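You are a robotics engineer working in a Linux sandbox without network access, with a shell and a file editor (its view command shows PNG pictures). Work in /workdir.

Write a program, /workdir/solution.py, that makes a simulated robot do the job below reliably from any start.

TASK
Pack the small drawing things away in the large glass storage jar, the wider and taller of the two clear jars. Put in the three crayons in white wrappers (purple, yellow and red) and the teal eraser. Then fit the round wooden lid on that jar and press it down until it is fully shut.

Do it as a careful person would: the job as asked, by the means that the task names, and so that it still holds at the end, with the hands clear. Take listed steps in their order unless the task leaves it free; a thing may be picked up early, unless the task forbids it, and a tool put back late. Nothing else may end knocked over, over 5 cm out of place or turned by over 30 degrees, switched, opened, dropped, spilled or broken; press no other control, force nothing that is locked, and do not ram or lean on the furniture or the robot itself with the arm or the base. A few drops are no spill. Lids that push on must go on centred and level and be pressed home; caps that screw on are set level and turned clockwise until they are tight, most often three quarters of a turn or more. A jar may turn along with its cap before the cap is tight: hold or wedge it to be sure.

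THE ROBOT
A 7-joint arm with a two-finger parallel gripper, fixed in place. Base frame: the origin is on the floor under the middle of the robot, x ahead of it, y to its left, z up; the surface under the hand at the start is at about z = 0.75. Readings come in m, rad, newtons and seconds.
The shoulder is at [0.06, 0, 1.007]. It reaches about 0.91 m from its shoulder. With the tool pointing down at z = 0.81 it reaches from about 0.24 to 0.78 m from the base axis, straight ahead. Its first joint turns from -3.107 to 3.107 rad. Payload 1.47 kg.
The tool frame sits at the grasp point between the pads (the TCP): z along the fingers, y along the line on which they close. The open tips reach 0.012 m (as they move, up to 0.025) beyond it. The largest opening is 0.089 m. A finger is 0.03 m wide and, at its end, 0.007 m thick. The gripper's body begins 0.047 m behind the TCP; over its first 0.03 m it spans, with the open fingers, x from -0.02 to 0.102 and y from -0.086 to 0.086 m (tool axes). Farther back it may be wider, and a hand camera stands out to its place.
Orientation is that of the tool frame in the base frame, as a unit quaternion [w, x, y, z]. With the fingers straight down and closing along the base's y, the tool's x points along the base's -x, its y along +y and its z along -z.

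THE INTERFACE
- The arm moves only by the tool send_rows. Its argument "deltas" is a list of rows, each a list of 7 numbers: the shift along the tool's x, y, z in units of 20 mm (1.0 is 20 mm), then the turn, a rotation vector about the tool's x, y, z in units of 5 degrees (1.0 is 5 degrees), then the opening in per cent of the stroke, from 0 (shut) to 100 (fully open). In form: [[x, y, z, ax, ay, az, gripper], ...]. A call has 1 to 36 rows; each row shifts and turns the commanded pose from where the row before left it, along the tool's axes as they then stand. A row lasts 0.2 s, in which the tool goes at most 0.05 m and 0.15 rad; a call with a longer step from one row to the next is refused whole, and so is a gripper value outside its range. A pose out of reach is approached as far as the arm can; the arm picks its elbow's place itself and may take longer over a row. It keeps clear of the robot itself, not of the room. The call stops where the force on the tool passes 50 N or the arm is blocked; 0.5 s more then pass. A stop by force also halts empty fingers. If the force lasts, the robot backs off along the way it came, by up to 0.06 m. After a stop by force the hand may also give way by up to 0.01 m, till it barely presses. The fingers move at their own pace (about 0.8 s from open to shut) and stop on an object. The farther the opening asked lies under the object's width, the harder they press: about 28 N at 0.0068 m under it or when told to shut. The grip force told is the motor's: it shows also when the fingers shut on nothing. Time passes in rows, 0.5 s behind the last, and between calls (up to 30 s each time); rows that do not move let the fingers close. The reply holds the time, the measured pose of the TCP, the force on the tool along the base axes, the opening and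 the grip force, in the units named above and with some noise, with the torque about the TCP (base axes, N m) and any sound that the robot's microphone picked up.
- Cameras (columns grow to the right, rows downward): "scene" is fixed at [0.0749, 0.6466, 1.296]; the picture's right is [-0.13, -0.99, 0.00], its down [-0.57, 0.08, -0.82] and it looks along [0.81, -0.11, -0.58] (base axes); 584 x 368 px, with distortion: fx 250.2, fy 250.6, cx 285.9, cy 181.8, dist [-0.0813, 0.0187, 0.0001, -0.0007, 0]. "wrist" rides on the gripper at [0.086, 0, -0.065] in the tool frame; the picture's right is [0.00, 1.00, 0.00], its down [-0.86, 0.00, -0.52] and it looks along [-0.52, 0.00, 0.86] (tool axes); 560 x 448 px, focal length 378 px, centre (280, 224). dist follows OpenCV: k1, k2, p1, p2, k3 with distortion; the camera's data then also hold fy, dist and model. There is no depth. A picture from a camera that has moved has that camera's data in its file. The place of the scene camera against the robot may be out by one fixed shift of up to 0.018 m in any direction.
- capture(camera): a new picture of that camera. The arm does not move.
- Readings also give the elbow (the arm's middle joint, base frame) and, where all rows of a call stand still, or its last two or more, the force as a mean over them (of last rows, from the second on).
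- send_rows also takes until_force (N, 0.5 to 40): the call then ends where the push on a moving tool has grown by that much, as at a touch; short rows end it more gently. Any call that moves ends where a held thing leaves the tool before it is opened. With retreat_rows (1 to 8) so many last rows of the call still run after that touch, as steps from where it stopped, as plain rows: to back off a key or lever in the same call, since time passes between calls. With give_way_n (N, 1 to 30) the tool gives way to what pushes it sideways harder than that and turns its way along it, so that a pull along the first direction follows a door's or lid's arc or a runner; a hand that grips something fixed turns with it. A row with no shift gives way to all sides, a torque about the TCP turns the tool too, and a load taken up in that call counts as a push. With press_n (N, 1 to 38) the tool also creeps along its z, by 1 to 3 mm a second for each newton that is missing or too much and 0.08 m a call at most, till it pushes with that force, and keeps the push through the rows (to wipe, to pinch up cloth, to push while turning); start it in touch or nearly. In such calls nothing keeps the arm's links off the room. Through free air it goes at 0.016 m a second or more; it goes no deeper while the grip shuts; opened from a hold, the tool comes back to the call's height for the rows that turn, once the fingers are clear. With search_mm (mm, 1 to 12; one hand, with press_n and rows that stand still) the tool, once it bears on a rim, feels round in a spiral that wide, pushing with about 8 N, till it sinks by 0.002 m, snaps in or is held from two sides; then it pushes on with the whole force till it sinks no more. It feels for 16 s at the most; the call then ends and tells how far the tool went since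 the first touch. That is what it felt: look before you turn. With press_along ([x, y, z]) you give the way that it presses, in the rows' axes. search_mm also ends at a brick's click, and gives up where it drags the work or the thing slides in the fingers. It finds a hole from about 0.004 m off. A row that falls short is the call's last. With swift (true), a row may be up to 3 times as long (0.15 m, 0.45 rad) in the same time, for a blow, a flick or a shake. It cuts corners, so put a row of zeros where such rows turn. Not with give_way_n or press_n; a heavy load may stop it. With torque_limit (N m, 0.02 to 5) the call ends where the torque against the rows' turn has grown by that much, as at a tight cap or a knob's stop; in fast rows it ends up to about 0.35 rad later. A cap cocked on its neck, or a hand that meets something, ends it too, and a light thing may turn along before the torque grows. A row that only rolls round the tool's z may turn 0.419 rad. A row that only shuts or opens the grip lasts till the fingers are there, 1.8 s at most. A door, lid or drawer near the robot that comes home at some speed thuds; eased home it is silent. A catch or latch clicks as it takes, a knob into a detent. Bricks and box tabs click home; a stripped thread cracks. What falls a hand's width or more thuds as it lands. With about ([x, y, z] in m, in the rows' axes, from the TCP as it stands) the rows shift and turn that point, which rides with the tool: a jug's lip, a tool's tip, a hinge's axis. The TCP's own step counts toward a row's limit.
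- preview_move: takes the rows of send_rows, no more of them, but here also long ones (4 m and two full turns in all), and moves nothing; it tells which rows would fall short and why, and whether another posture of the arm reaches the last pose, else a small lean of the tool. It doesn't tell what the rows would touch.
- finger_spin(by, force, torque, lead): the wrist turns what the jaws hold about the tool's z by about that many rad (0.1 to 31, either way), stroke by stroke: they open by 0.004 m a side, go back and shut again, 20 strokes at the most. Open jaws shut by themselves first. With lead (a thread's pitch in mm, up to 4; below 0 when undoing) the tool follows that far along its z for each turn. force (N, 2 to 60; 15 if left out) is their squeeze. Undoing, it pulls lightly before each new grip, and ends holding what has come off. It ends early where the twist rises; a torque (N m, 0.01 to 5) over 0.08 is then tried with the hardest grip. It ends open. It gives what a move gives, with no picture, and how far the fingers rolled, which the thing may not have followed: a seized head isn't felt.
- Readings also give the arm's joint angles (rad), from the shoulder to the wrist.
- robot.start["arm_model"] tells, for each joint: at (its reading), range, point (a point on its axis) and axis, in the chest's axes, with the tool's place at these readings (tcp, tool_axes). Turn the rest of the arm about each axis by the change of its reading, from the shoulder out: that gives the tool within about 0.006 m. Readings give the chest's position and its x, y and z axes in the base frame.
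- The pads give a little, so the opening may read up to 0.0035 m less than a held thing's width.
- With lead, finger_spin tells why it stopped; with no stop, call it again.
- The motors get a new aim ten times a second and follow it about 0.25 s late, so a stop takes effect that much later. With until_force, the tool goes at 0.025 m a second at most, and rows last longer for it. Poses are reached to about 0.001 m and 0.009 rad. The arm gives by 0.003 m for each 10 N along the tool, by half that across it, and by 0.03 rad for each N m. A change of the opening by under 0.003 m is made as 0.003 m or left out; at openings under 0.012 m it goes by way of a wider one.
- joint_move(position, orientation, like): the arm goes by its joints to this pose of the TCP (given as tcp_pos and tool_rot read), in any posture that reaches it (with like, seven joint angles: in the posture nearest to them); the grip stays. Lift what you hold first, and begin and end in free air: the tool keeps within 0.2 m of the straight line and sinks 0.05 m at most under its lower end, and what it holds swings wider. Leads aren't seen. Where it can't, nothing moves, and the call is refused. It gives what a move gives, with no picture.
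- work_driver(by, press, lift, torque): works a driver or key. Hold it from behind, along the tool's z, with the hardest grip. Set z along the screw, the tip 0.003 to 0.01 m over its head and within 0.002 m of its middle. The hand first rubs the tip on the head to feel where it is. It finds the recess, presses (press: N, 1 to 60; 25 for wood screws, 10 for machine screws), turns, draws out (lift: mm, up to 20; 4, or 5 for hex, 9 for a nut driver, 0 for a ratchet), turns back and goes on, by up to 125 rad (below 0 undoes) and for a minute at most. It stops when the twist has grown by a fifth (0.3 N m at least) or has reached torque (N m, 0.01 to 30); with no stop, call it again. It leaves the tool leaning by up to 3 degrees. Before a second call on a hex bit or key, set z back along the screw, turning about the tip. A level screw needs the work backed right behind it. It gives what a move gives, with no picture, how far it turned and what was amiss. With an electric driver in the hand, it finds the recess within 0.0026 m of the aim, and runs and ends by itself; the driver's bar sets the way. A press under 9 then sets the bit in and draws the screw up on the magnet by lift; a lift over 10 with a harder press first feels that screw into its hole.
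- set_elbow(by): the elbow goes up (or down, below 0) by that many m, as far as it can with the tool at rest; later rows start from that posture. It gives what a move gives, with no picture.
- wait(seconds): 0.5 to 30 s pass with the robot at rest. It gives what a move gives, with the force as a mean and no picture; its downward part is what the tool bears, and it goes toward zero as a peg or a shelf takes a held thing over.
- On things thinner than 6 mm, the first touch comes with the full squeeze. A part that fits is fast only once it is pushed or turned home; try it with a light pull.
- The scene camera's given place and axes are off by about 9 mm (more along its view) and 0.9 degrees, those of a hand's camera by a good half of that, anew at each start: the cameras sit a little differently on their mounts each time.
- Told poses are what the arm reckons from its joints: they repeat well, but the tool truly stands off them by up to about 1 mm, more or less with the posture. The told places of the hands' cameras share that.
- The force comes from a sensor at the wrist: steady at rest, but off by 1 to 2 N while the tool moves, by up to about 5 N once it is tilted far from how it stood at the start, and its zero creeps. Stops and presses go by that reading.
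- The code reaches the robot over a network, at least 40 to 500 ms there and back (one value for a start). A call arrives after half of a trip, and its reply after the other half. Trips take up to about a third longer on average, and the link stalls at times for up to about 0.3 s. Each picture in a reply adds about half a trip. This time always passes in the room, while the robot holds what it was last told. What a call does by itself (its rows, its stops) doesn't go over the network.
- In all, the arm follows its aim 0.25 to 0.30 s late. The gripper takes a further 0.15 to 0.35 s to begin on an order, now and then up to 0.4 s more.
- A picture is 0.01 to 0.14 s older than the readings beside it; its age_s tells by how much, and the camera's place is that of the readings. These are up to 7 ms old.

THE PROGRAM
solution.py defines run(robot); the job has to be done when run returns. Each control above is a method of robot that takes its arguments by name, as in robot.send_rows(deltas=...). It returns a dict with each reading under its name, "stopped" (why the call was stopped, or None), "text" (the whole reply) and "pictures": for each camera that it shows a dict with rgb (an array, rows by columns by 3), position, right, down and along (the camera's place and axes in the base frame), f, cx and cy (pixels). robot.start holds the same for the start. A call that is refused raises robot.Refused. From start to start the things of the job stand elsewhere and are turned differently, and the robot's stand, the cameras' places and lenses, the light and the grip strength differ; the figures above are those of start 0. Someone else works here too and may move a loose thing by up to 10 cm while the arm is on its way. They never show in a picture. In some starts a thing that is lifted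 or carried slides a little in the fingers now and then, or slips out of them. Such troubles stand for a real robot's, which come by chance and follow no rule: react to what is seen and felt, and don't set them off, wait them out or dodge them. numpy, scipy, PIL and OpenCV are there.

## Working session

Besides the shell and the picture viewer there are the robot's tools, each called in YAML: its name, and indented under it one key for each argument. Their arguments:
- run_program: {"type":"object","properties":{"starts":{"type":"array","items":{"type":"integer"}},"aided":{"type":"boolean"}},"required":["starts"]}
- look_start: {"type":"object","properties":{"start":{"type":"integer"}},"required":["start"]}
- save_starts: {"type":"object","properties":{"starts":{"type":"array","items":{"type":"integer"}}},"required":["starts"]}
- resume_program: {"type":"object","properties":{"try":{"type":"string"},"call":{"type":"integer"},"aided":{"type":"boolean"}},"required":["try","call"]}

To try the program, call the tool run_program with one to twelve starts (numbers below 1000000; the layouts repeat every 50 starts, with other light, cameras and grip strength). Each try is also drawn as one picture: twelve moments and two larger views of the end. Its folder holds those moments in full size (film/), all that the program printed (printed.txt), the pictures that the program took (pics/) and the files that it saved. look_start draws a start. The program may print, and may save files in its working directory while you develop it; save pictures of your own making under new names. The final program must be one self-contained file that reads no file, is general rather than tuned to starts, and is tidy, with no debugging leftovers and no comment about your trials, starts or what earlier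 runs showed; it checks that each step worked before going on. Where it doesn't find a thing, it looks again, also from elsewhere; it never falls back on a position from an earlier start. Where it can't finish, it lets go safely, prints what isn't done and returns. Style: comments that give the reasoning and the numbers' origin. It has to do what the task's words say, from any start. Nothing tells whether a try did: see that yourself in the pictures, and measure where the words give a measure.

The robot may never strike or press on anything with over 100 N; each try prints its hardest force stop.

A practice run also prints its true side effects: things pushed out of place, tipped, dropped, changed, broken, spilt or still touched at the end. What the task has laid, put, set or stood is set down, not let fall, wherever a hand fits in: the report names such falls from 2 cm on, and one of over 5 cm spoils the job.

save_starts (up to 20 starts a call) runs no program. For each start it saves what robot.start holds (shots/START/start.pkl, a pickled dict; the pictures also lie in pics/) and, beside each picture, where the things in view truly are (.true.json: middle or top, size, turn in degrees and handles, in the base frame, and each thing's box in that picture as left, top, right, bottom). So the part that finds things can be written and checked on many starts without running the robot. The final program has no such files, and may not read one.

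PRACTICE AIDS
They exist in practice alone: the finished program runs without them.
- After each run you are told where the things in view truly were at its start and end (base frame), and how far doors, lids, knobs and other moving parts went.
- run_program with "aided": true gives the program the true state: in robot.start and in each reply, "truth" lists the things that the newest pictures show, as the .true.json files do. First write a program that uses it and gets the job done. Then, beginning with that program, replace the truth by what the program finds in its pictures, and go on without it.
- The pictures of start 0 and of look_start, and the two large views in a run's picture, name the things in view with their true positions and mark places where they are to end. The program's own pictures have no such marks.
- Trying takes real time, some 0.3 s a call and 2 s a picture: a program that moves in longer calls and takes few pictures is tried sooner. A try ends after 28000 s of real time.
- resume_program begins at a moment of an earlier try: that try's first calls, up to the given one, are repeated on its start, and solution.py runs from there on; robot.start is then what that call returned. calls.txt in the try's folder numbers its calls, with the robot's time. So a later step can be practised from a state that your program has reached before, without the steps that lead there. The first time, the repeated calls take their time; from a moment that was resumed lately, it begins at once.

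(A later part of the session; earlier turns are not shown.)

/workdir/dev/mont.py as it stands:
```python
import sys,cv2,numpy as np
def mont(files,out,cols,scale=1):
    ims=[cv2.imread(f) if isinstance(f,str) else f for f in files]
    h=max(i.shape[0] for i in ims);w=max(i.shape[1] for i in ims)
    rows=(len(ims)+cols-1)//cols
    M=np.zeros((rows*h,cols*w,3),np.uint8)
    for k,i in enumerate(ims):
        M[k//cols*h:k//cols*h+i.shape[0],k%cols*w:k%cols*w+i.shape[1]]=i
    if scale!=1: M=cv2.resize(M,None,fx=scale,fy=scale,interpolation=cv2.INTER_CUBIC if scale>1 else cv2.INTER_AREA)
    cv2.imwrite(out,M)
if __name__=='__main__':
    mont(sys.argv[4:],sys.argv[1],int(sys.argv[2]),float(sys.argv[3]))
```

View /workdir/v/a.png

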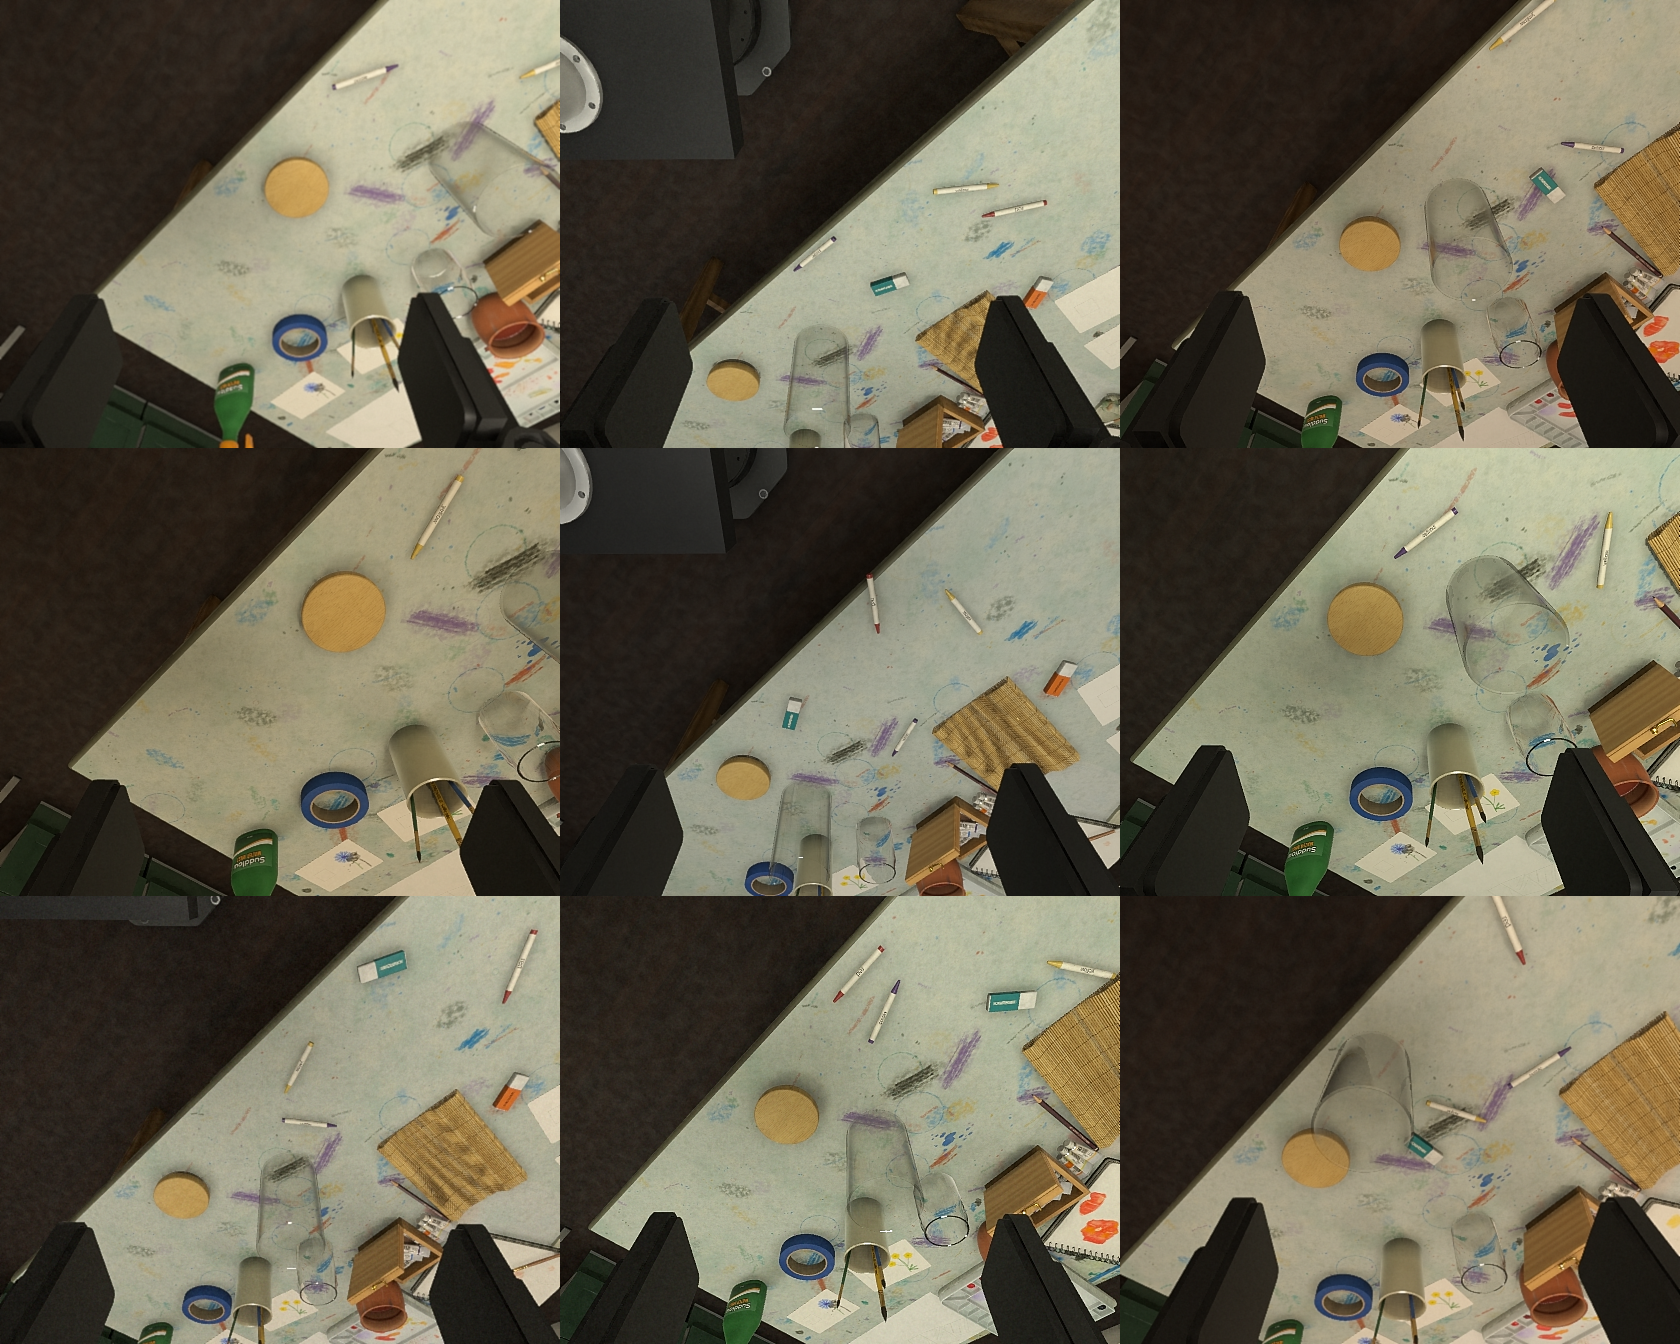

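View /workdir/v/b.png

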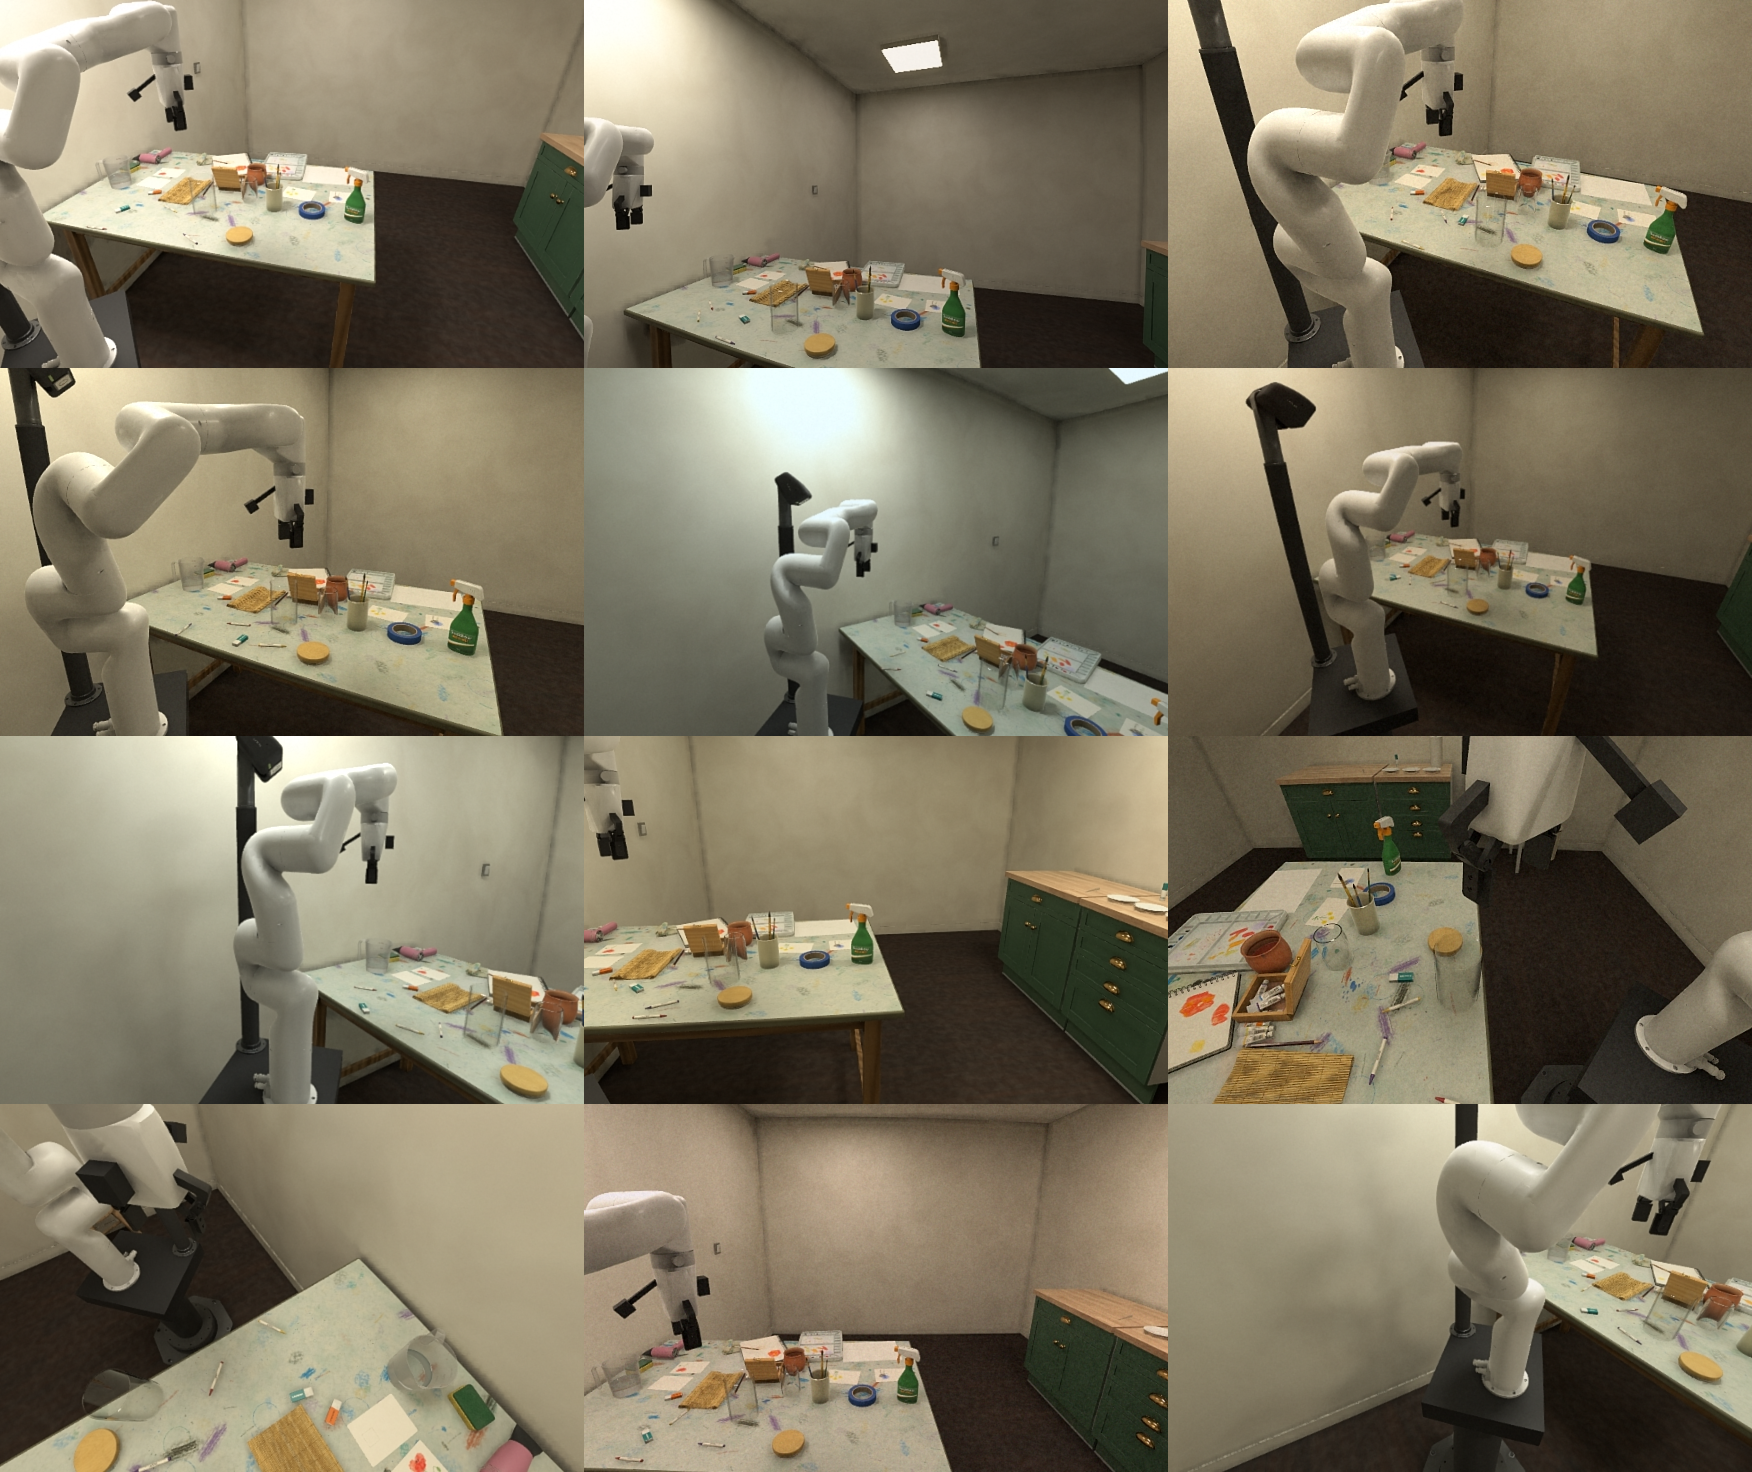

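```bash
cd /workdir; cat > dev/base.py <<'E'
import numpy as np, cv2, pickle
from scipy.spatial.transform import Rotation as Rot
TABLE=0.75
def q2R(q): return Rot.from_quat([q[1],q[2],q[3],q[0]]).as_matrix()
def R2q(R):
    q=Rot.from_matrix(R).as_quat(); return [float(q[3]),float(q[0]),float(q[1]),float(q[2])]
def unit(v): v=np.asarray(v,float); return v/np.linalg.norm(v)
def rotv(v): return Rot.from_rotvec(np.asarray(v,float)).as_matrix()
def down(yaw,pitch=0.0):
    """yaw: heading of the tool's -x (camera looks that way); pitch>0 swings the fingers forward toward heading"""
    R=rotv([0,0,yaw])@np.diag([-1.,1,-1])
    return R@rotv([0,-pitch,0])
CAM=np.array([0.086,0,-0.065])
class Arm:
    def __init__(s,robot):
        s.r=robot; s.last=robot.start; s.grip=100.; s.n=0
    @property
    def p(s): return np.array(s.last['tcp_pos'],float)
    @property
    def R(s): return q2R(s.last['tool_rot'])
    def rows(s,way,step=0.04,turn=0.12,grip=None):
        p,R=s.p,s.R; out=[]
        g=s.grip if grip is None else grip
        for p1,R1 in way:
            p1=np.asarray(p1,float)
            rv=Rot.from_matrix(R.T@R1).as_rotvec()
            n=max(1,int(np.ceil(max(np.linalg.norm(p1-p)/step,np.linalg.norm(rv)/turn))))
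            for i in range(n):
                Ri=R@rotv(rv*i/n)
                d=Ri.T@((p1-p)/n)
                out.append([*(d/0.02),*(np.degrees(rv/n)/5),g])
            p,R=p1,R1
        return [[float(x) for x in r] for r in out]
    def go(s,p,R=None,step=0.04,turn=0.12,grip=None,**kw):
        return s.path([(p,s.R if R is None else R)],step,turn,grip,**kw)
    def path(s,way,step=0.04,turn=0.12,grip=None,**kw):
        rows=s.rows(way,step,turn,grip)
        if grip is not None: s.grip=grip
        for i in range(0,len(rows),36):
            s.last=s.r.send_rows(deltas=rows[i:i+36],**kw)
            if s.last['stopped']: break
        s.log('go',way[-1])
        return s.last
    def log(s,tag,w=None):
        l=s.last
        e='' if w is None else 'err %s %.3f'%(np.round((s.p-w[0])*1000,1),np.linalg.norm(Rot.from_matrix(s.R.T@w[1]).as_rotvec()))
        print(tag,'t=%.1f'%l['clock'],l['tcp_pos'],e,'F',l['wrist_force'],'T',l['ft_torque'],'op',l['opening'],l['grasp_force'],'q',l['joint angles'],l['stopped'],list(l.get('pictures',{}).keys()))
    def jaw(s,g,n=1):
        s.grip=g; s.last=s.r.send_rows(deltas=[[0,0,0,0,0,0,float(g)]]*n); s.log('jaw'); return s.last
    def jm(s,p,R,like=None):
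        kw={} if like is None else {'like':[float(x) for x in like]}
        s.last=s.r.joint_move(position=[float(x) for x in p],orientation=R2q(R),**kw); s.log('jm',(p,R)); return s.last
    def cap(s,cam='wrist'):
        r=s.r.capture(camera=cam)
        return r['pictures'][cam]
E
cat > dev/e1.py <<'E'
def run(robot):
    a=Arm(robot)
    print([m for m in dir(robot) if not m.startswith('__')])
    print(robot.start.get('truth'))
    L=np.array([0.608,0.156,0.763]); J=np.array([0.582,0.367,0.75])
    r=a.go([0.55,0.15,1.05],down(0.0)); print(r['text']); print(r.keys())
    a.go([0.57,0.156,0.85],down(0.0))
    a.cap()
    a.go([0.53,0.14,0.83],down(0.0,0.6))
    a.cap()
    # low from the side
    a.go([0.53,0.08,0.85],down(0.7,0.6))
    r=robot.preview_move(deltas=a.rows([([0.53,0.07,0.80],down(0.7,1.0))])); print(r)
    a.go([0.53,0.07,0.80],down(0.7,1.0))
    a.cap()
    a.go([0.53,0.07,0.95],down(0.7,0.5))
    a.go([0.53,0.30,1.0],down(0.7,0.0))
    a.cap()
    a.go([0.582,0.367,1.0],down(0.7,0.0))
    a.cap()
E
cat dev/base.py dev/e1.py > solution.py
```

```text
(no output)
```

run_program:
  starts: [6]
  aided: true

```text
start 6: the program ran to its end; ended at 14 s after 14 calls; force stops 0; side effects: none; picture: runs/003_start6/film.png
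truly, at the start (base frame, m): crayon middle [0.339, 0.378, 0.754], turned 63.0 degrees; glass storage jar middle [0.582, 0.367, 0.832], turned 81.0 degrees; crayon middle [0.263, 0.485, 0.754], turned -125.0 degrees; crayon middle [0.465, 0.385, 0.754], turned -136.0 degrees; eraser middle [0.421, 0.309, 0.756], turned 165.0 degrees; lid middle [0.608, 0.156, 0.763], turned 135.0 degrees
truly, at the end (base frame, m): crayon middle [0.339, 0.378, 0.754], turned 63.0 degrees; glass storage jar middle [0.582, 0.367, 0.832], turned 81.0 degrees; crayon middle [0.263, 0.485, 0.754], turned -125.0 degrees; crayon middle [0.465, 0.385, 0.754], turned -136.0 degrees; eraser middle [0.421, 0.309, 0.756], turned 165.0 degrees; lid middle [0.608, 0.156, 0.763], turned 135.0 degrees; blue paintbrush middle [0.801, 0.295, 0.852], turned -5.0 degrees; green paintbrush middle [0.83, 0.253, 0.851], turned -126.0 degrees; brush pot middle [0.827, 0.283, 0.805], turned 135.0 degrees; yellow paintbrush middle [0.851, 0.299, 0.852], turned 115.0 degrees; brass hook middle [0.671, 0.498, 0.899], turned to 80.0 degrees (shut 0.0, open 80.0); glass jar middle [0.767, 0.407, 0.802], turned 135.0 degrees; wooden paint box lid middle [0.697, 0.506, 0.837], turned to 112.0 degrees (shut 0.0, open 112.0)
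truly, parts that move: wooden paint box lid turns from 0 (shut) to 112 (open) degrees: 112 at the start, 112 to 112 on the way, 112 at the end; bamboo slats turns from 100 (shut) to 0 (open) degrees: 100.2 at the start, 100.2 to 100.2 on the way, 100.2 at the end; bamboo slats turns from 48 (shut) to 0 (open) degrees: 47.8 at the start, 47.8 to 47.8 on the way, 47.8 at the end; brass hook turns from 0 (shut) to 80 (open) degrees: 80 at the start, 80 to 80 on the way, 80 at the end
 in reach', 'every row is in reach': '', 'truth': [{'name': 'crayon', 'centre': [0.339, 0.378, 0.754], 'size': [0.092, 0.008, 0.008], 'yaw': 63.0, 'tilt': 0, 'foot_top_z': [0.75, 0.758]}, {'name': 'glass storage jar', 'centre': [0.582, 0.367, 0.832], 'size': [0.1, 0.1, 0.164], 'yaw': 81.0, 'tilt': 0, 'foot_top_z': [0.75, 0.914]}, {'name': 'crayon', 'centre': [0.263, 0.485, 0.754], 'size': [0.092, 0.008, 0.008], 'yaw': -125.0, 'tilt': 0, 'foot_top_z': [0.75, 0.758]}, {'name': 'crayon', 'centre': [0.465, 0.385, 0.754], 'size': [0.092, 0.008, 0.008], 'yaw': -136.0, 'tilt': 0, 'foot_top_z': [0.75, 0.758]}, {'name': 'eraser', 'centre': [0.421, 0.309, 0.756], 'size': [0.062, 0.022, 0.012], 'yaw': 165.0, 'tilt': 0, 'foot_top_z': [0.75, 0.762]}, {'name': 'lid', 'centre': [0.608, 0.156, 0.763], 'size': [0.1, 0.1, 0.025], 'yaw': 135.0, 'tilt': 0, 'foot_top_z': [0.75, 0.775]}, {'name': 'blue paintbrush', 'centre': [0.801, 0.295, 0.852], 'size': [0.006, 0.006, 0.19], 'yaw': -5.0, 'tilt': 169, 'foot_top_z': [0.758, 0.946]}, {'name': 'green paintbrush', 'centre': [0.83, 0.253, 0.851], 'size': [0.005, 0.005, 0.19], 'yaw': -126.0, 'tilt': 169, 'foot_top_z': [0.758, 0.945]}, {'name': 'brush pot', 'centre': [0.827, 0.283, 0.805], 'size': [0.078, 0.076, 0.11], 'yaw': 135.0, 'tilt': 0, 'foot_top_z': [0.75, 0.86]},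 {'name': 'yellow paintbrush', 'centre': [0.851, 0.299, 0.852], 'size': [0.009, 0.009, 0.19], 'yaw': 115.0, 'tilt': 170, 'foot_top_z': [0.757, 0.946]}, {'name': 'glass jar', 'centre': [0.767, 0.407, 0.802], 'size': [0.076, 0.076, 0.105], 'yaw': 135.0, 'tilt': 0, 'foot_top_z': [0.75, 0.855]}, {'name': 'masking tape', 'centre': [0.948, 0.17, 0.762], 'size': [0.112, 0.112, 0.025], 'yaw': 135.0, 'tilt': 0, 'foot_top_z': [0.75, 0.775]}], 'pictures': {}}
go t=10.1 [0.531, 0.0692, 0.8004] err [ 1.  -0.8  0.4] 0.009 F [-0.1, -0.3, -0.1] T [0.04, -0.05, 0.02] op 0.0888 0.0 q [1.614, -1.339, -2.0, 2.353, -2.463, 0.147, -2.339] None []
go t=12.3 [0.53, 0.0702, 0.9502] err [0.  0.2 0.2] 0.003 F [-0.2, -0.1, 0.0] T [0.02, -0.03, -0.01] op 0.0888 0.2 q [2.656, -0.232, -2.665, 1.857, -2.803, -0.73, -0.953] None []
go t=13.3 [0.5289, 0.1387, 0.9653] err [  -1.1 -161.3  -34.7] 0.357 F [0.4, -0.1, -0.1] T [0.02, 0.03, 0.02] op 0.0888 0.1 q [3.011, -0.325, -2.745, 1.637, -3.081, -0.89, -0.503] None []
go t=14.2 [0.5292, 0.1419, 0.9652] err [ -52.8 -225.1  -34.8] 0.357 F [0.2, -0.1, -0.3] T [0.03, 0.01, 0.01] op 0.0888 0.0 q [3.028, -0.326, -2.756, 1.632, -3.081, -0.89, -0.496] None []
```

```bash
cd /workdir; ls runs/003_start6 runs/003_start6/*/; cut -c1-600 runs/003_start6/printed.txt; cat runs/003_start6/calls.txt | cut -c1-200
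```

```text
runs/003_start6:
calls.txt
film
film.png
pics
printed.txt
solution.py

runs/003_start6/film/:
00_0s.png
01_0s.png
02_7s.png
03_7s.png
04_7s.png
05_7s.png
06_12s.png
07_12s.png
08_12s.png
09_12s.png
10_14s.png
11_14s.png

runs/003_start6/pics/:
000_scene.json
000_scene.png
000_wrist.json
000_wrist.png
003_wrist.json
003_wrist.png
006_wrist.json
006_wrist.png
010_wrist.json
010_wrist.png
014_wrist.json
014_wrist.png
016_wrist.json
016_wrist.png
['Refused', '_answer', '_n', 'start']
[{'name': 'crayon', 'centre': [0.339, 0.378, 0.754], 'size': [0.092, 0.008, 0.008], 'yaw': 63.0, 'tilt': 0, 'foot_top_z': [0.75, 0.758]}, {'name': 'glass storage jar', 'centre': [0.582, 0.367, 0.832], 'size': [0.1, 0.1, 0.164], 'yaw': 81.0, 'tilt': 0, 'foot_top_z': [0.75, 0.914]}, {'name': 'crayon', 'centre': [0.263, 0.485, 0.754], 'size': [0.092, 0.008, 0.008], 'yaw': -125.0, 'tilt': 0, 'foot_top_z': [0.75, 0.758]}, {'name': 'crayon', 'centre': [0.465, 0.385, 0.754], 'size': [0.092, 0.008, 0.008], 'yaw': -136.0, 'tilt': 0, 'foot_top_z': [0.75, 0.758]}, {'name': 'eraser', 'centre': [0.421, 0.3
go t=1.6 [0.5498, 0.15, 1.0506] err [-0.2  0.   0.6] 0.003 F [0.2, -0.1, 0.3] T [0.02, 0.01, -0.01] op 0.0888 0.0 q [2.332, -0.316, -1.85, 1.655, -0.307, 1.407, -2.621] None []
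clock: 1.6
tcp_pos: [0.5498, 0.15, 1.0506]
tool_rot: [-0.001, 0.0, 1.0, -0.001]
wrist_force: [0.2, -0.1, 0.3]
ft_torque: [0.02, 0.01, -0.01]
opening: 0.0888
grasp_force: 0.0
joint angles: [2.332, -0.316, -1.85, 1.655, -0.307, 1.407, -2.621]
elbow: [0.1691, -0.0411, 1.2809]
joints allow a turn about the tool's z of: [5.76, -0.873]
chest position: [-0.0002, 0.0002, 1.0068]
chest axes: [[1.0, 0.0001, 0.0], [-0.0001, 1.0, 0.0], [0.0, 0.0, 1.0]]
dict_keys(['stopped', 'text', 'clock', 'tcp_pos', 'tool_rot', 'wrist_force', 'ft_torque', 'opening', 'grasp_force', 'joint angles', 'elbow', "joints allow a turn about the tool's z of", 'chest position', 'chest axes', 'truth', 'pictures'])
go t=4.2 [0.5708, 0.1559, 0.8496] err [ 0.8 -0.1 -0.4] 0.002 F [0.0, 0.0, 0.2] T [0.0, 0.0, 0.0] op 0.0888 0.0 q [2.548, -0.599, -2.124, 1.911, -0.614, 0.981, -2.433] None []
go t=6.7 [0.5296, 0.1404, 0.8301] err [-0.4  0.4  0.1] 0.004 F [0.2, 0.2, -0.2] T [-0.03, -0.03, -0.03] op 0.0888 0.0 q [2.627, -0.209, -2.412, 2.409, -1.674, 0.232, -1.37] None []
go t=8.6 [0.5298, 0.0806, 0.8498] err [-0.2  0.6 -0.2] 0.008 F [0.0, 0.1, -0.3] T [0.0, -0.04, -0.02] op 0.0888 0.1 q [2.655, -0.332, -2.813, 2.171, -2.173, -0.442, -1.747] None []
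{'stopped': None, 'text': 'every row is in reach', 'every row is in reach': '', 'truth': [{'name': 'crayon', 'centre': [0.339, 0.378, 0.754], 'size': [0.092, 0.008, 0.008], 'yaw': 63.0, 'tilt': 0, 'foot_top_z': [0.75, 0.758]}, {'name': 'glass storage jar', 'centre': [0.582, 0.367, 0.832], 'size': [0.1, 0.1, 0.164], 'yaw': 81.0, 'tilt': 0, 'foot_top_z': [0.75, 0.914]}, {'name': 'crayon', 'centre': [0.263, 0.485, 0.754], 'size': [0.092, 0.008, 0.008], 'yaw': -125.0, 'tilt': 0, 'foot_top_z': [0.75, 0.758]}, {'name': 'crayon', 'centre': [0.465, 0.385, 0.754], 'size': [0.092, 0.008, 0.008], 'yaw': 
go t=10.1 [0.531, 0.0692, 0.8004] err [ 1.  -0.8  0.4] 0.009 F [-0.1, -0.3, -0.1] T [0.04, -0.05, 0.02] op 0.0888 0.0 q [1.614, -1.339, -2.0, 2.353, -2.463, 0.147, -2.339] None []
go t=12.3 [0.53, 0.0702, 0.9502] err [0.  0.2 0.2] 0.003 F [-0.2, -0.1, 0.0] T [0.02, -0.03, -0.01] op 0.0888 0.2 q [2.656, -0.232, -2.665, 1.857, -2.803, -0.73, -0.953] None []
go t=13.3 [0.5289, 0.1387, 0.9653] err [  -1.1 -161.3  -34.7] 0.357 F [0.4, -0.1, -0.1] T [0.02, 0.03, 0.02] op 0.0888 0.1 q [3.011, -0.325, -2.745, 1.637, -3.081, -0.89, -0.503] None []
go t=14.2 [0.5292, 0.1419, 0.9652] err [ -52.8 -225.1  -34.8] 0.357 F [0.2, -0.1, -0.3] T [0.03, 0.01, 0.01] op 0.0888 0.0 q [3.028, -0.326, -2.756, 1.632, -3.081, -0.89, -0.496] None []
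1 1.6 s send_rows
2 4.2 s send_rows
3 4.3 s capture
4 6.7 s send_rows
5 6.8 s capture
6 8.6 s send_rows
7 8.7 s preview_move
8 10.1 s send_rows
9 10.2 s capture
10 12.3 s send_rows
11 13.3 s send_rows
12 13.3 s capture
13 14.2 s send_rows
14 14.3 s capture
```

View /workdir/runs/003_start6/film.png

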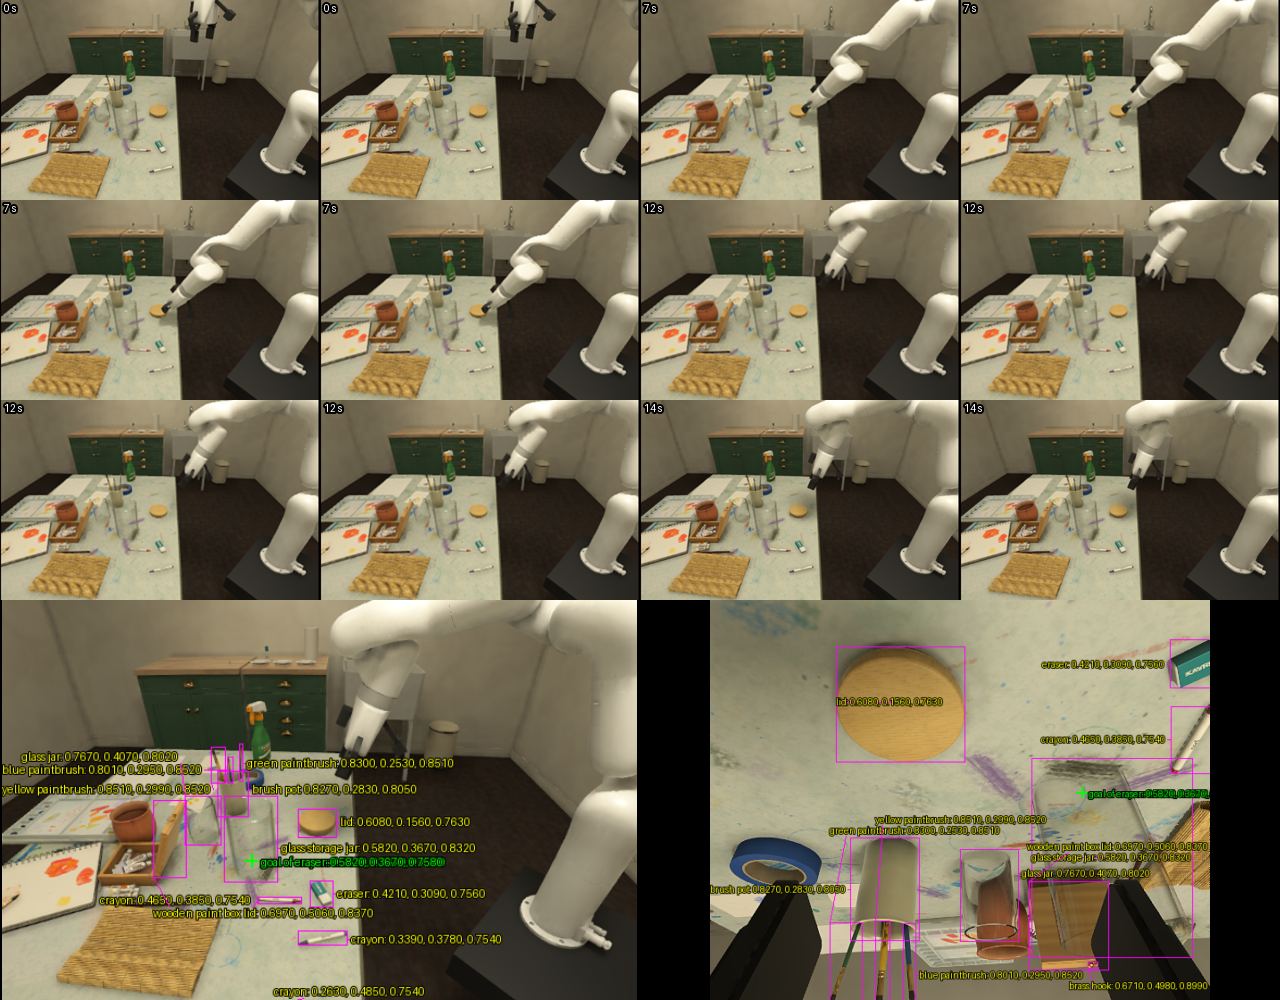

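```bash
cd /workdir; python3 dev/mont.py v/a.png 2 1.5 runs/003_start6/pics/0{03,06,10,14}_wrist.png
```

```text
(no output)
```

View /workdir/v/a.png

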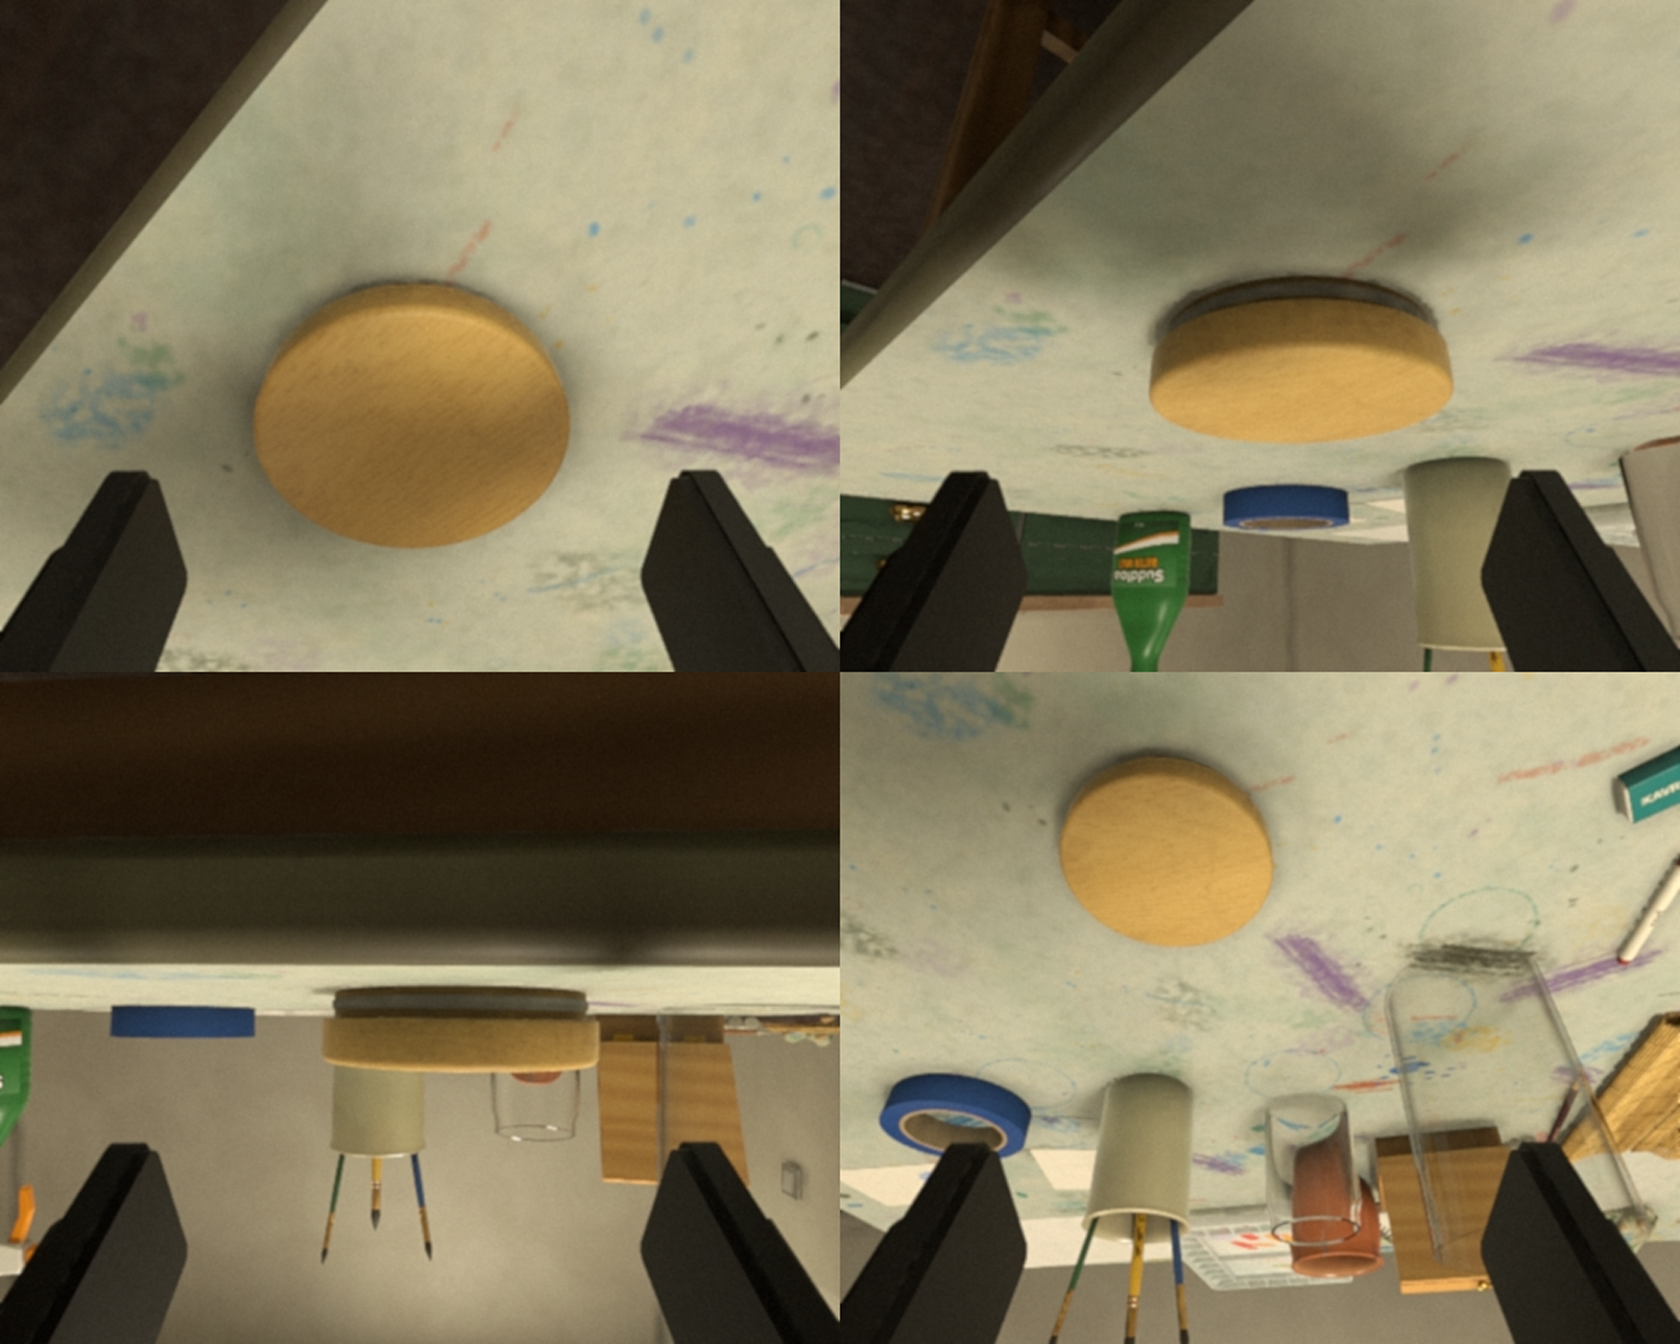

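```bash
cd /workdir; python3 -c "
import pickle,json,numpy as np
for s in range(40):
    d=pickle.load(open(f'shots/{s}/start.pkl','rb'))
    print(s,d['joint angles'],d['pictures']['wrist']['age_s'],d['pictures']['wrist'].get('dist'),d['pictures']['wrist']['rgb'].shape,d['opening'])
"
cat >> dev/base.py <<'E'
class Kin:
    def __init__(s,start):
        m=start['arm_model']; s.at=np.array(m['at']); s.rng=np.array(m['range'])
        s.pt=np.array(m['point'])+start['chest position']; s.ax=np.array([unit(a) for a in m['axis']])
        s.tcp=np.array(m['tcp'])+start['chest position']; s.R0=np.array(m['tool_axes']).T
    def fk(s,q):
        R=np.eye(3); t=np.zeros(3); P=[];A=[]
        for i in range(7):
            P.append(R@s.pt[i]+t); A.append(R@s.ax[i])
            Ri=rotv(s.ax[i]*(q[i]-s.at[i]))
            t=t+R@(s.pt[i]-Ri@s.pt[i]); R=R@Ri
        return R@s.tcp+t,R@s.R0,np.array(P),np.array(A)
    def ik(s,p,R,q0=None):
        az=np.arctan2(p[1],p[0]-0.06)
        if q0 is None:
            yaw=np.arctan2(-R[1,0],-R[0,0])
            q0=np.array([az,0.3,0,1.7,0,1.3,(az-yaw+np.pi+np.pi)%(2*np.pi)-np.pi])
        q=np.array(q0,float)
        for it in range(100):
            p1,R1,P,A=s.fk(q)
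            e=np.r_[p-p1,Rot.from_matrix(R@R1.T).as_rotvec()*0.3]
            if np.linalg.norm(e)<2e-4: return q
            J=np.vstack([np.cross(A,p1-P).T,A.T*0.3])
            dq=J.T@np.linalg.solve(J@J.T+1e-4*np.eye(6),e)
            q=np.clip(q+dq*min(1,0.3/np.abs(dq).max()),s.rng[:,0]+0.03,s.rng[:,1]-0.03)
        return None
E
python3 -c "
exec(open('dev/base.py').read())
d=pickle.load(open('shots/6/start.pkl','rb'))
k=Kin(d)
print(k.fk([1.614, -1.339, -2.0, 2.353, -2.463, 0.147, -2.339])[:2])
print(k.fk([0,0.3,0,1.7,0,1.4,0])[:3])
for yaw in np.arange(-3,3.1,0.75): print(yaw,k.ik(np.array([.5,.3,.8]),down(yaw)))
"
```

```text
0 [1.15, -0.024, 0.019, 1.506, 0.0, 1.66, -1.972] 0.034 None (448, 560, 3) 0.0889
1 [1.648, -0.03, 0.03, 1.513, 0.0, 1.658, -1.463] 0.033 None (448, 560, 3) 0.0888
2 [1.611, 0.023, 0.003, 1.386, -0.002, 1.728, -1.527] 0.039 None (448, 560, 3) 0.0888
3 [1.461, -0.62, -0.853, 1.768, -0.464, 1.782, -2.541] 0.106 None (448, 560, 3) 0.0887
4 [1.443, -0.377, 0.019, 1.897, 0.005, 1.62, -1.681] 0.024 None (448, 560, 3) 0.0887
5 [1.072, -0.557, -0.593, 1.813, -0.307, 1.792, -2.66] 0.035 None (448, 560, 3) 0.0887
6 [1.473, -0.487, -0.878, 1.707, -0.375, 1.747, -2.553] 0.105 None (448, 560, 3) 0.0888
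7 [1.604, -0.325, 0.01, 1.866, 0.003, 1.6, -1.527] 0.045 None (448, 560, 3) 0.0887
8 [1.084, -0.155, 0.009, 1.677, 0.002, 1.62, -2.049] 0.026 None (448, 560, 3) 0.0888
9 [1.676, -0.138, 0.007, 1.417, 0.0, 1.862, -1.461] 0.02 None (448, 560, 3) 0.0888
10 [0.644, -0.075, -0.056, 1.349, -0.003, 1.868, -2.555] 0.02 None (448, 560, 3) 0.0888
11 [1.56, -0.337, 0.01, 1.787, 0.003, 1.691, -1.571] 0.05 None (448, 560, 3) 0.0888
12 [0.773, -0.335, 0.016, 1.662, 0.005, 1.817, -2.354] 0.105 None (448, 560, 3) 0.0889
13 [1.4, -0.464, -0.869, 1.789, -0.351, 1.658, -2.588] 0.047 None (448, 560, 3) 0.0887
14 [1.384, -0.218, 0.017, 1.548, 0.005, 1.813, -1.737] 0.021 None (448, 560, 3) 0.0888
15 [0.646, -0.033, -0.003, 1.504, 0.0, 1.669, -2.499] 0.083 None (448, 560, 3) 0.0888
16 [1.094, -0.246, 0.033, 1.532, 0.009, 1.857, -2.012] 0.034 None (448, 560, 3) 0.0887
17 [0.85, -0.106, 0.017, 1.456, 0.002, 1.792, -2.276] 0.048 None (448, 560, 3) 0.0888
18 [0.764, -0.178, 0.012, 1.677, 0.002, 1.642, -2.365] 0.098 None (448, 560, 3) 0.0888
19 [1.293, -0.038, 0.031, 1.461, 0.002, 1.719, -1.817] 0.045 None (448, 560, 3) 0.0888
20 [1.147, -0.41, -0.431, 1.662, -0.178, 1.852, -2.445] 0.073 None (448, 560, 3) 0.0887
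21 [1.124, -0.733, -0.391, 1.995, -0.267, 1.831, -2.386] 0.04 None (448, 560, 3) 0.0888
22 [1.36, -0.686, -0.695, 1.911, -0.429, 1.777, -2.443] 0.034 None (448, 560, 3) 0.0887
23 [1.143, -0.061, 0.019, 1.613, 0.002, 1.59, -1.979] 0.078 None (448, 560, 3) 0.0889
24 [1.637, -0.182, 0.003, 1.583, 0.0, 1.74, -1.501] 0.039 None (448, 560, 3) 0.0887
25 [1.157, -0.122, 0.002, 1.489, 0.0, 1.773, -1.981] 0.024 None (448, 560, 3) 0.0888
26 [1.459, -0.627, -0.841, 1.681, -0.475, 1.874, -2.571] 0.075 None (448, 560, 3) 0.0887
27 [0.752, -0.309, -0.01, 1.775, -0.003, 1.676, -2.398] 0.126 None (448, 560, 3) 0.0888
28 [1.311, 0.005, 0.014, 1.429, 0.0, 1.709, -1.817] 0.091 None (448, 560, 3) 0.0888
29 [0.641, -0.152, -0.016, 1.587, -0.003, 1.705, -2.519] 0.08 None (448, 560, 3) 0.0888
30 [1.506, -0.744, -0.747, 1.716, -0.522, 1.963, -2.45] 0.039 None (448, 560, 3) 0.0887
31 [1.627, 0.047, 0.003, 1.508, 0.0, 1.588, -1.511] 0.025 None (448, 560, 3) 0.0888
32 [1.564, -0.326, 0.007, 1.71, 0.002, 1.758, -1.571] 0.03 None (448, 560, 3) 0.0887
33 [1.079, -0.033, 0.01, 1.358, 0.0, 1.817, -2.056] 0.046 None (448, 560, 3) 0.0889
34 [1.381, -0.08, 0.021, 1.573, 0.002, 1.649, -1.738] 0.04 None (448, 560, 3) 0.0888
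35 [1.145, -0.323, 0.038, 1.59, 0.012, 1.874, -1.96] 0.128 None (448, 560, 3) 0.0888
36 [1.255, -0.068, 0.014, 1.407, 0.0, 1.803, -1.874] 0.034 None (448, 560, 3) 0.0888
37 [1.292, -0.272, 0.002, 1.756, 0.0, 1.658, -1.85] 0.043 None (448, 560, 3) 0.0888
38 [1.025, -0.557, -0.318, 1.983, -0.168, 1.691, -2.41] 0.029 None (448, 560, 3) 0.0888
39 [1.408, -0.719, -0.658, 1.742, -0.452, 1.969, -2.445] 0.032 None (448, 560, 3) 0.0887
(array([0.53087983, 0.06938367, 0.80030938]), array([[-0.40983827, -0.63948365,  0.65045639],
       [-0.3512796 ,  0.76874682,  0.53444587],
       [-0.84180556, -0.00945545, -0.53969951]]))
(array([5.50661662e-01, 2.27331593e-04, 9.41222274e-01]), array([[ 9.66827103e-01,  4.89509584e-05, -2.55434194e-01],
       [ 5.77610003e-05, -1.00000020e+00,  2.44671161e-05],
       [-2.55434374e-01, -3.86944738e-05, -9.66827199e-01]]), array([[5.98000000e-02, 2.00000000e-04, 1.00680000e+00],
       [5.98000000e-02, 2.00000000e-04, 1.00680000e+00],
       [1.46411090e-01, 2.14481765e-04, 1.28673578e+00],
       [1.96559973e-01, 1.72658223e-04, 1.27126200e+00],
       [5.40212450e-01, 2.08729169e-04, 1.19924170e+00],
       [5.40212450e-01, 2.08729169e-04, 1.19924170e+00],
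       [5.88959758e-01, 2.48782515e-04, 1.08604404e+00]]))
-3.0 [ 5.98007905e-01  4.33442941e-01 -1.98774270e-04  1.97991719e+00
 -9.73717468e-06  7.28290064e-01  4.56255300e-01]
-2.25 [ 5.98045301e-01  4.33398477e-01 -1.84296376e-04  1.97998837e+00
 -1.88768360e-05  7.28263176e-01 -2.93687370e-01]
-1.5 [ 5.98057382e-01  4.33315305e-01 -1.79566386e-04  1.98012147e+00
 -2.16774606e-05  7.28213174e-01 -1.04366893e+00]
-0.75 [ 5.98037665e-01  4.33238055e-01 -1.87125629e-04  1.98024505e+00
 -1.66360820e-05  7.28166891e-01 -1.79369927e+00]
0.0 [ 5.97996728e-01  4.33208183e-01 -2.02919843e-04  1.98029281e+00
 -6.45801614e-06  7.28149162e-01 -2.54376212e+00]
0.75 [ 5.97956541e-01  4.33241720e-01 -2.18470696e-04  1.98023911e+00
  3.39487191e-06  7.28169499e-01  2.98936156e+00]
1.5 [ 5.97938670e-01  4.33320668e-01 -2.25430664e-04  1.98011277e+00
  7.63529019e-06  7.28216990e-01  2.23933423e+00]
2.25 [ 5.97952703e-01  4.33402661e-01 -2.20067312e-04  1.97998159e+00
  3.98782217e-06  7.28266152e-01  1.48935586e+00]
3.0 [ 5.97991110e-01  4.33443700e-01 -2.05261667e-04  1.97991596e+00
 -5.59019393e-06  7.28290604e-01  7.39414840e-01]
```

```bash
cd /workdir; cat > dev/e2.py <<'E'
def run(robot):
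    a=Arm(robot); k=Kin(robot.start)
    L=np.array([0.608,0.156,0.75]); J=np.array([0.582,0.367,0.75])
    yaw=np.radians(135)
    R=down(yaw); h=-R[:,0]
    p=L-h*0.055+[0,0,0.2]
    a.jm(p+[0,0,0.1],R,k.ik(p+[0,0,0.1],R))
    a.cap()
    a.go(L-h*0.055+[0,0,0.06],R)
    a.cap()
    a.go(L-h*0.055+[0,0,0.01],R,until_force=3,step=0.005)
    z0=a.p[2]; print('table touch',z0)
    a.go(L-h*0.055+[0,0,0.0235],R,step=0.005)
    a.go(L-h*0.034+[0,0,0.0235],R,step=0.003)
    a.cap()
    a.jaw(0)
    a.jaw(0,3)
    a.cap()
    a.go(a.p+[0,0,0.03],R,step=0.005)
    a.cap()
    r=robot.wait(seconds=3); print(r['text'])
    a.cap()
    a.go(a.p+[0,0,0.17],R,step=0.02)
    a.cap()
    a.cap('scene')
    print(a.last['truth'])
E
cat dev/base.py dev/e2.py > solution.py
```

```text
(no output)
```

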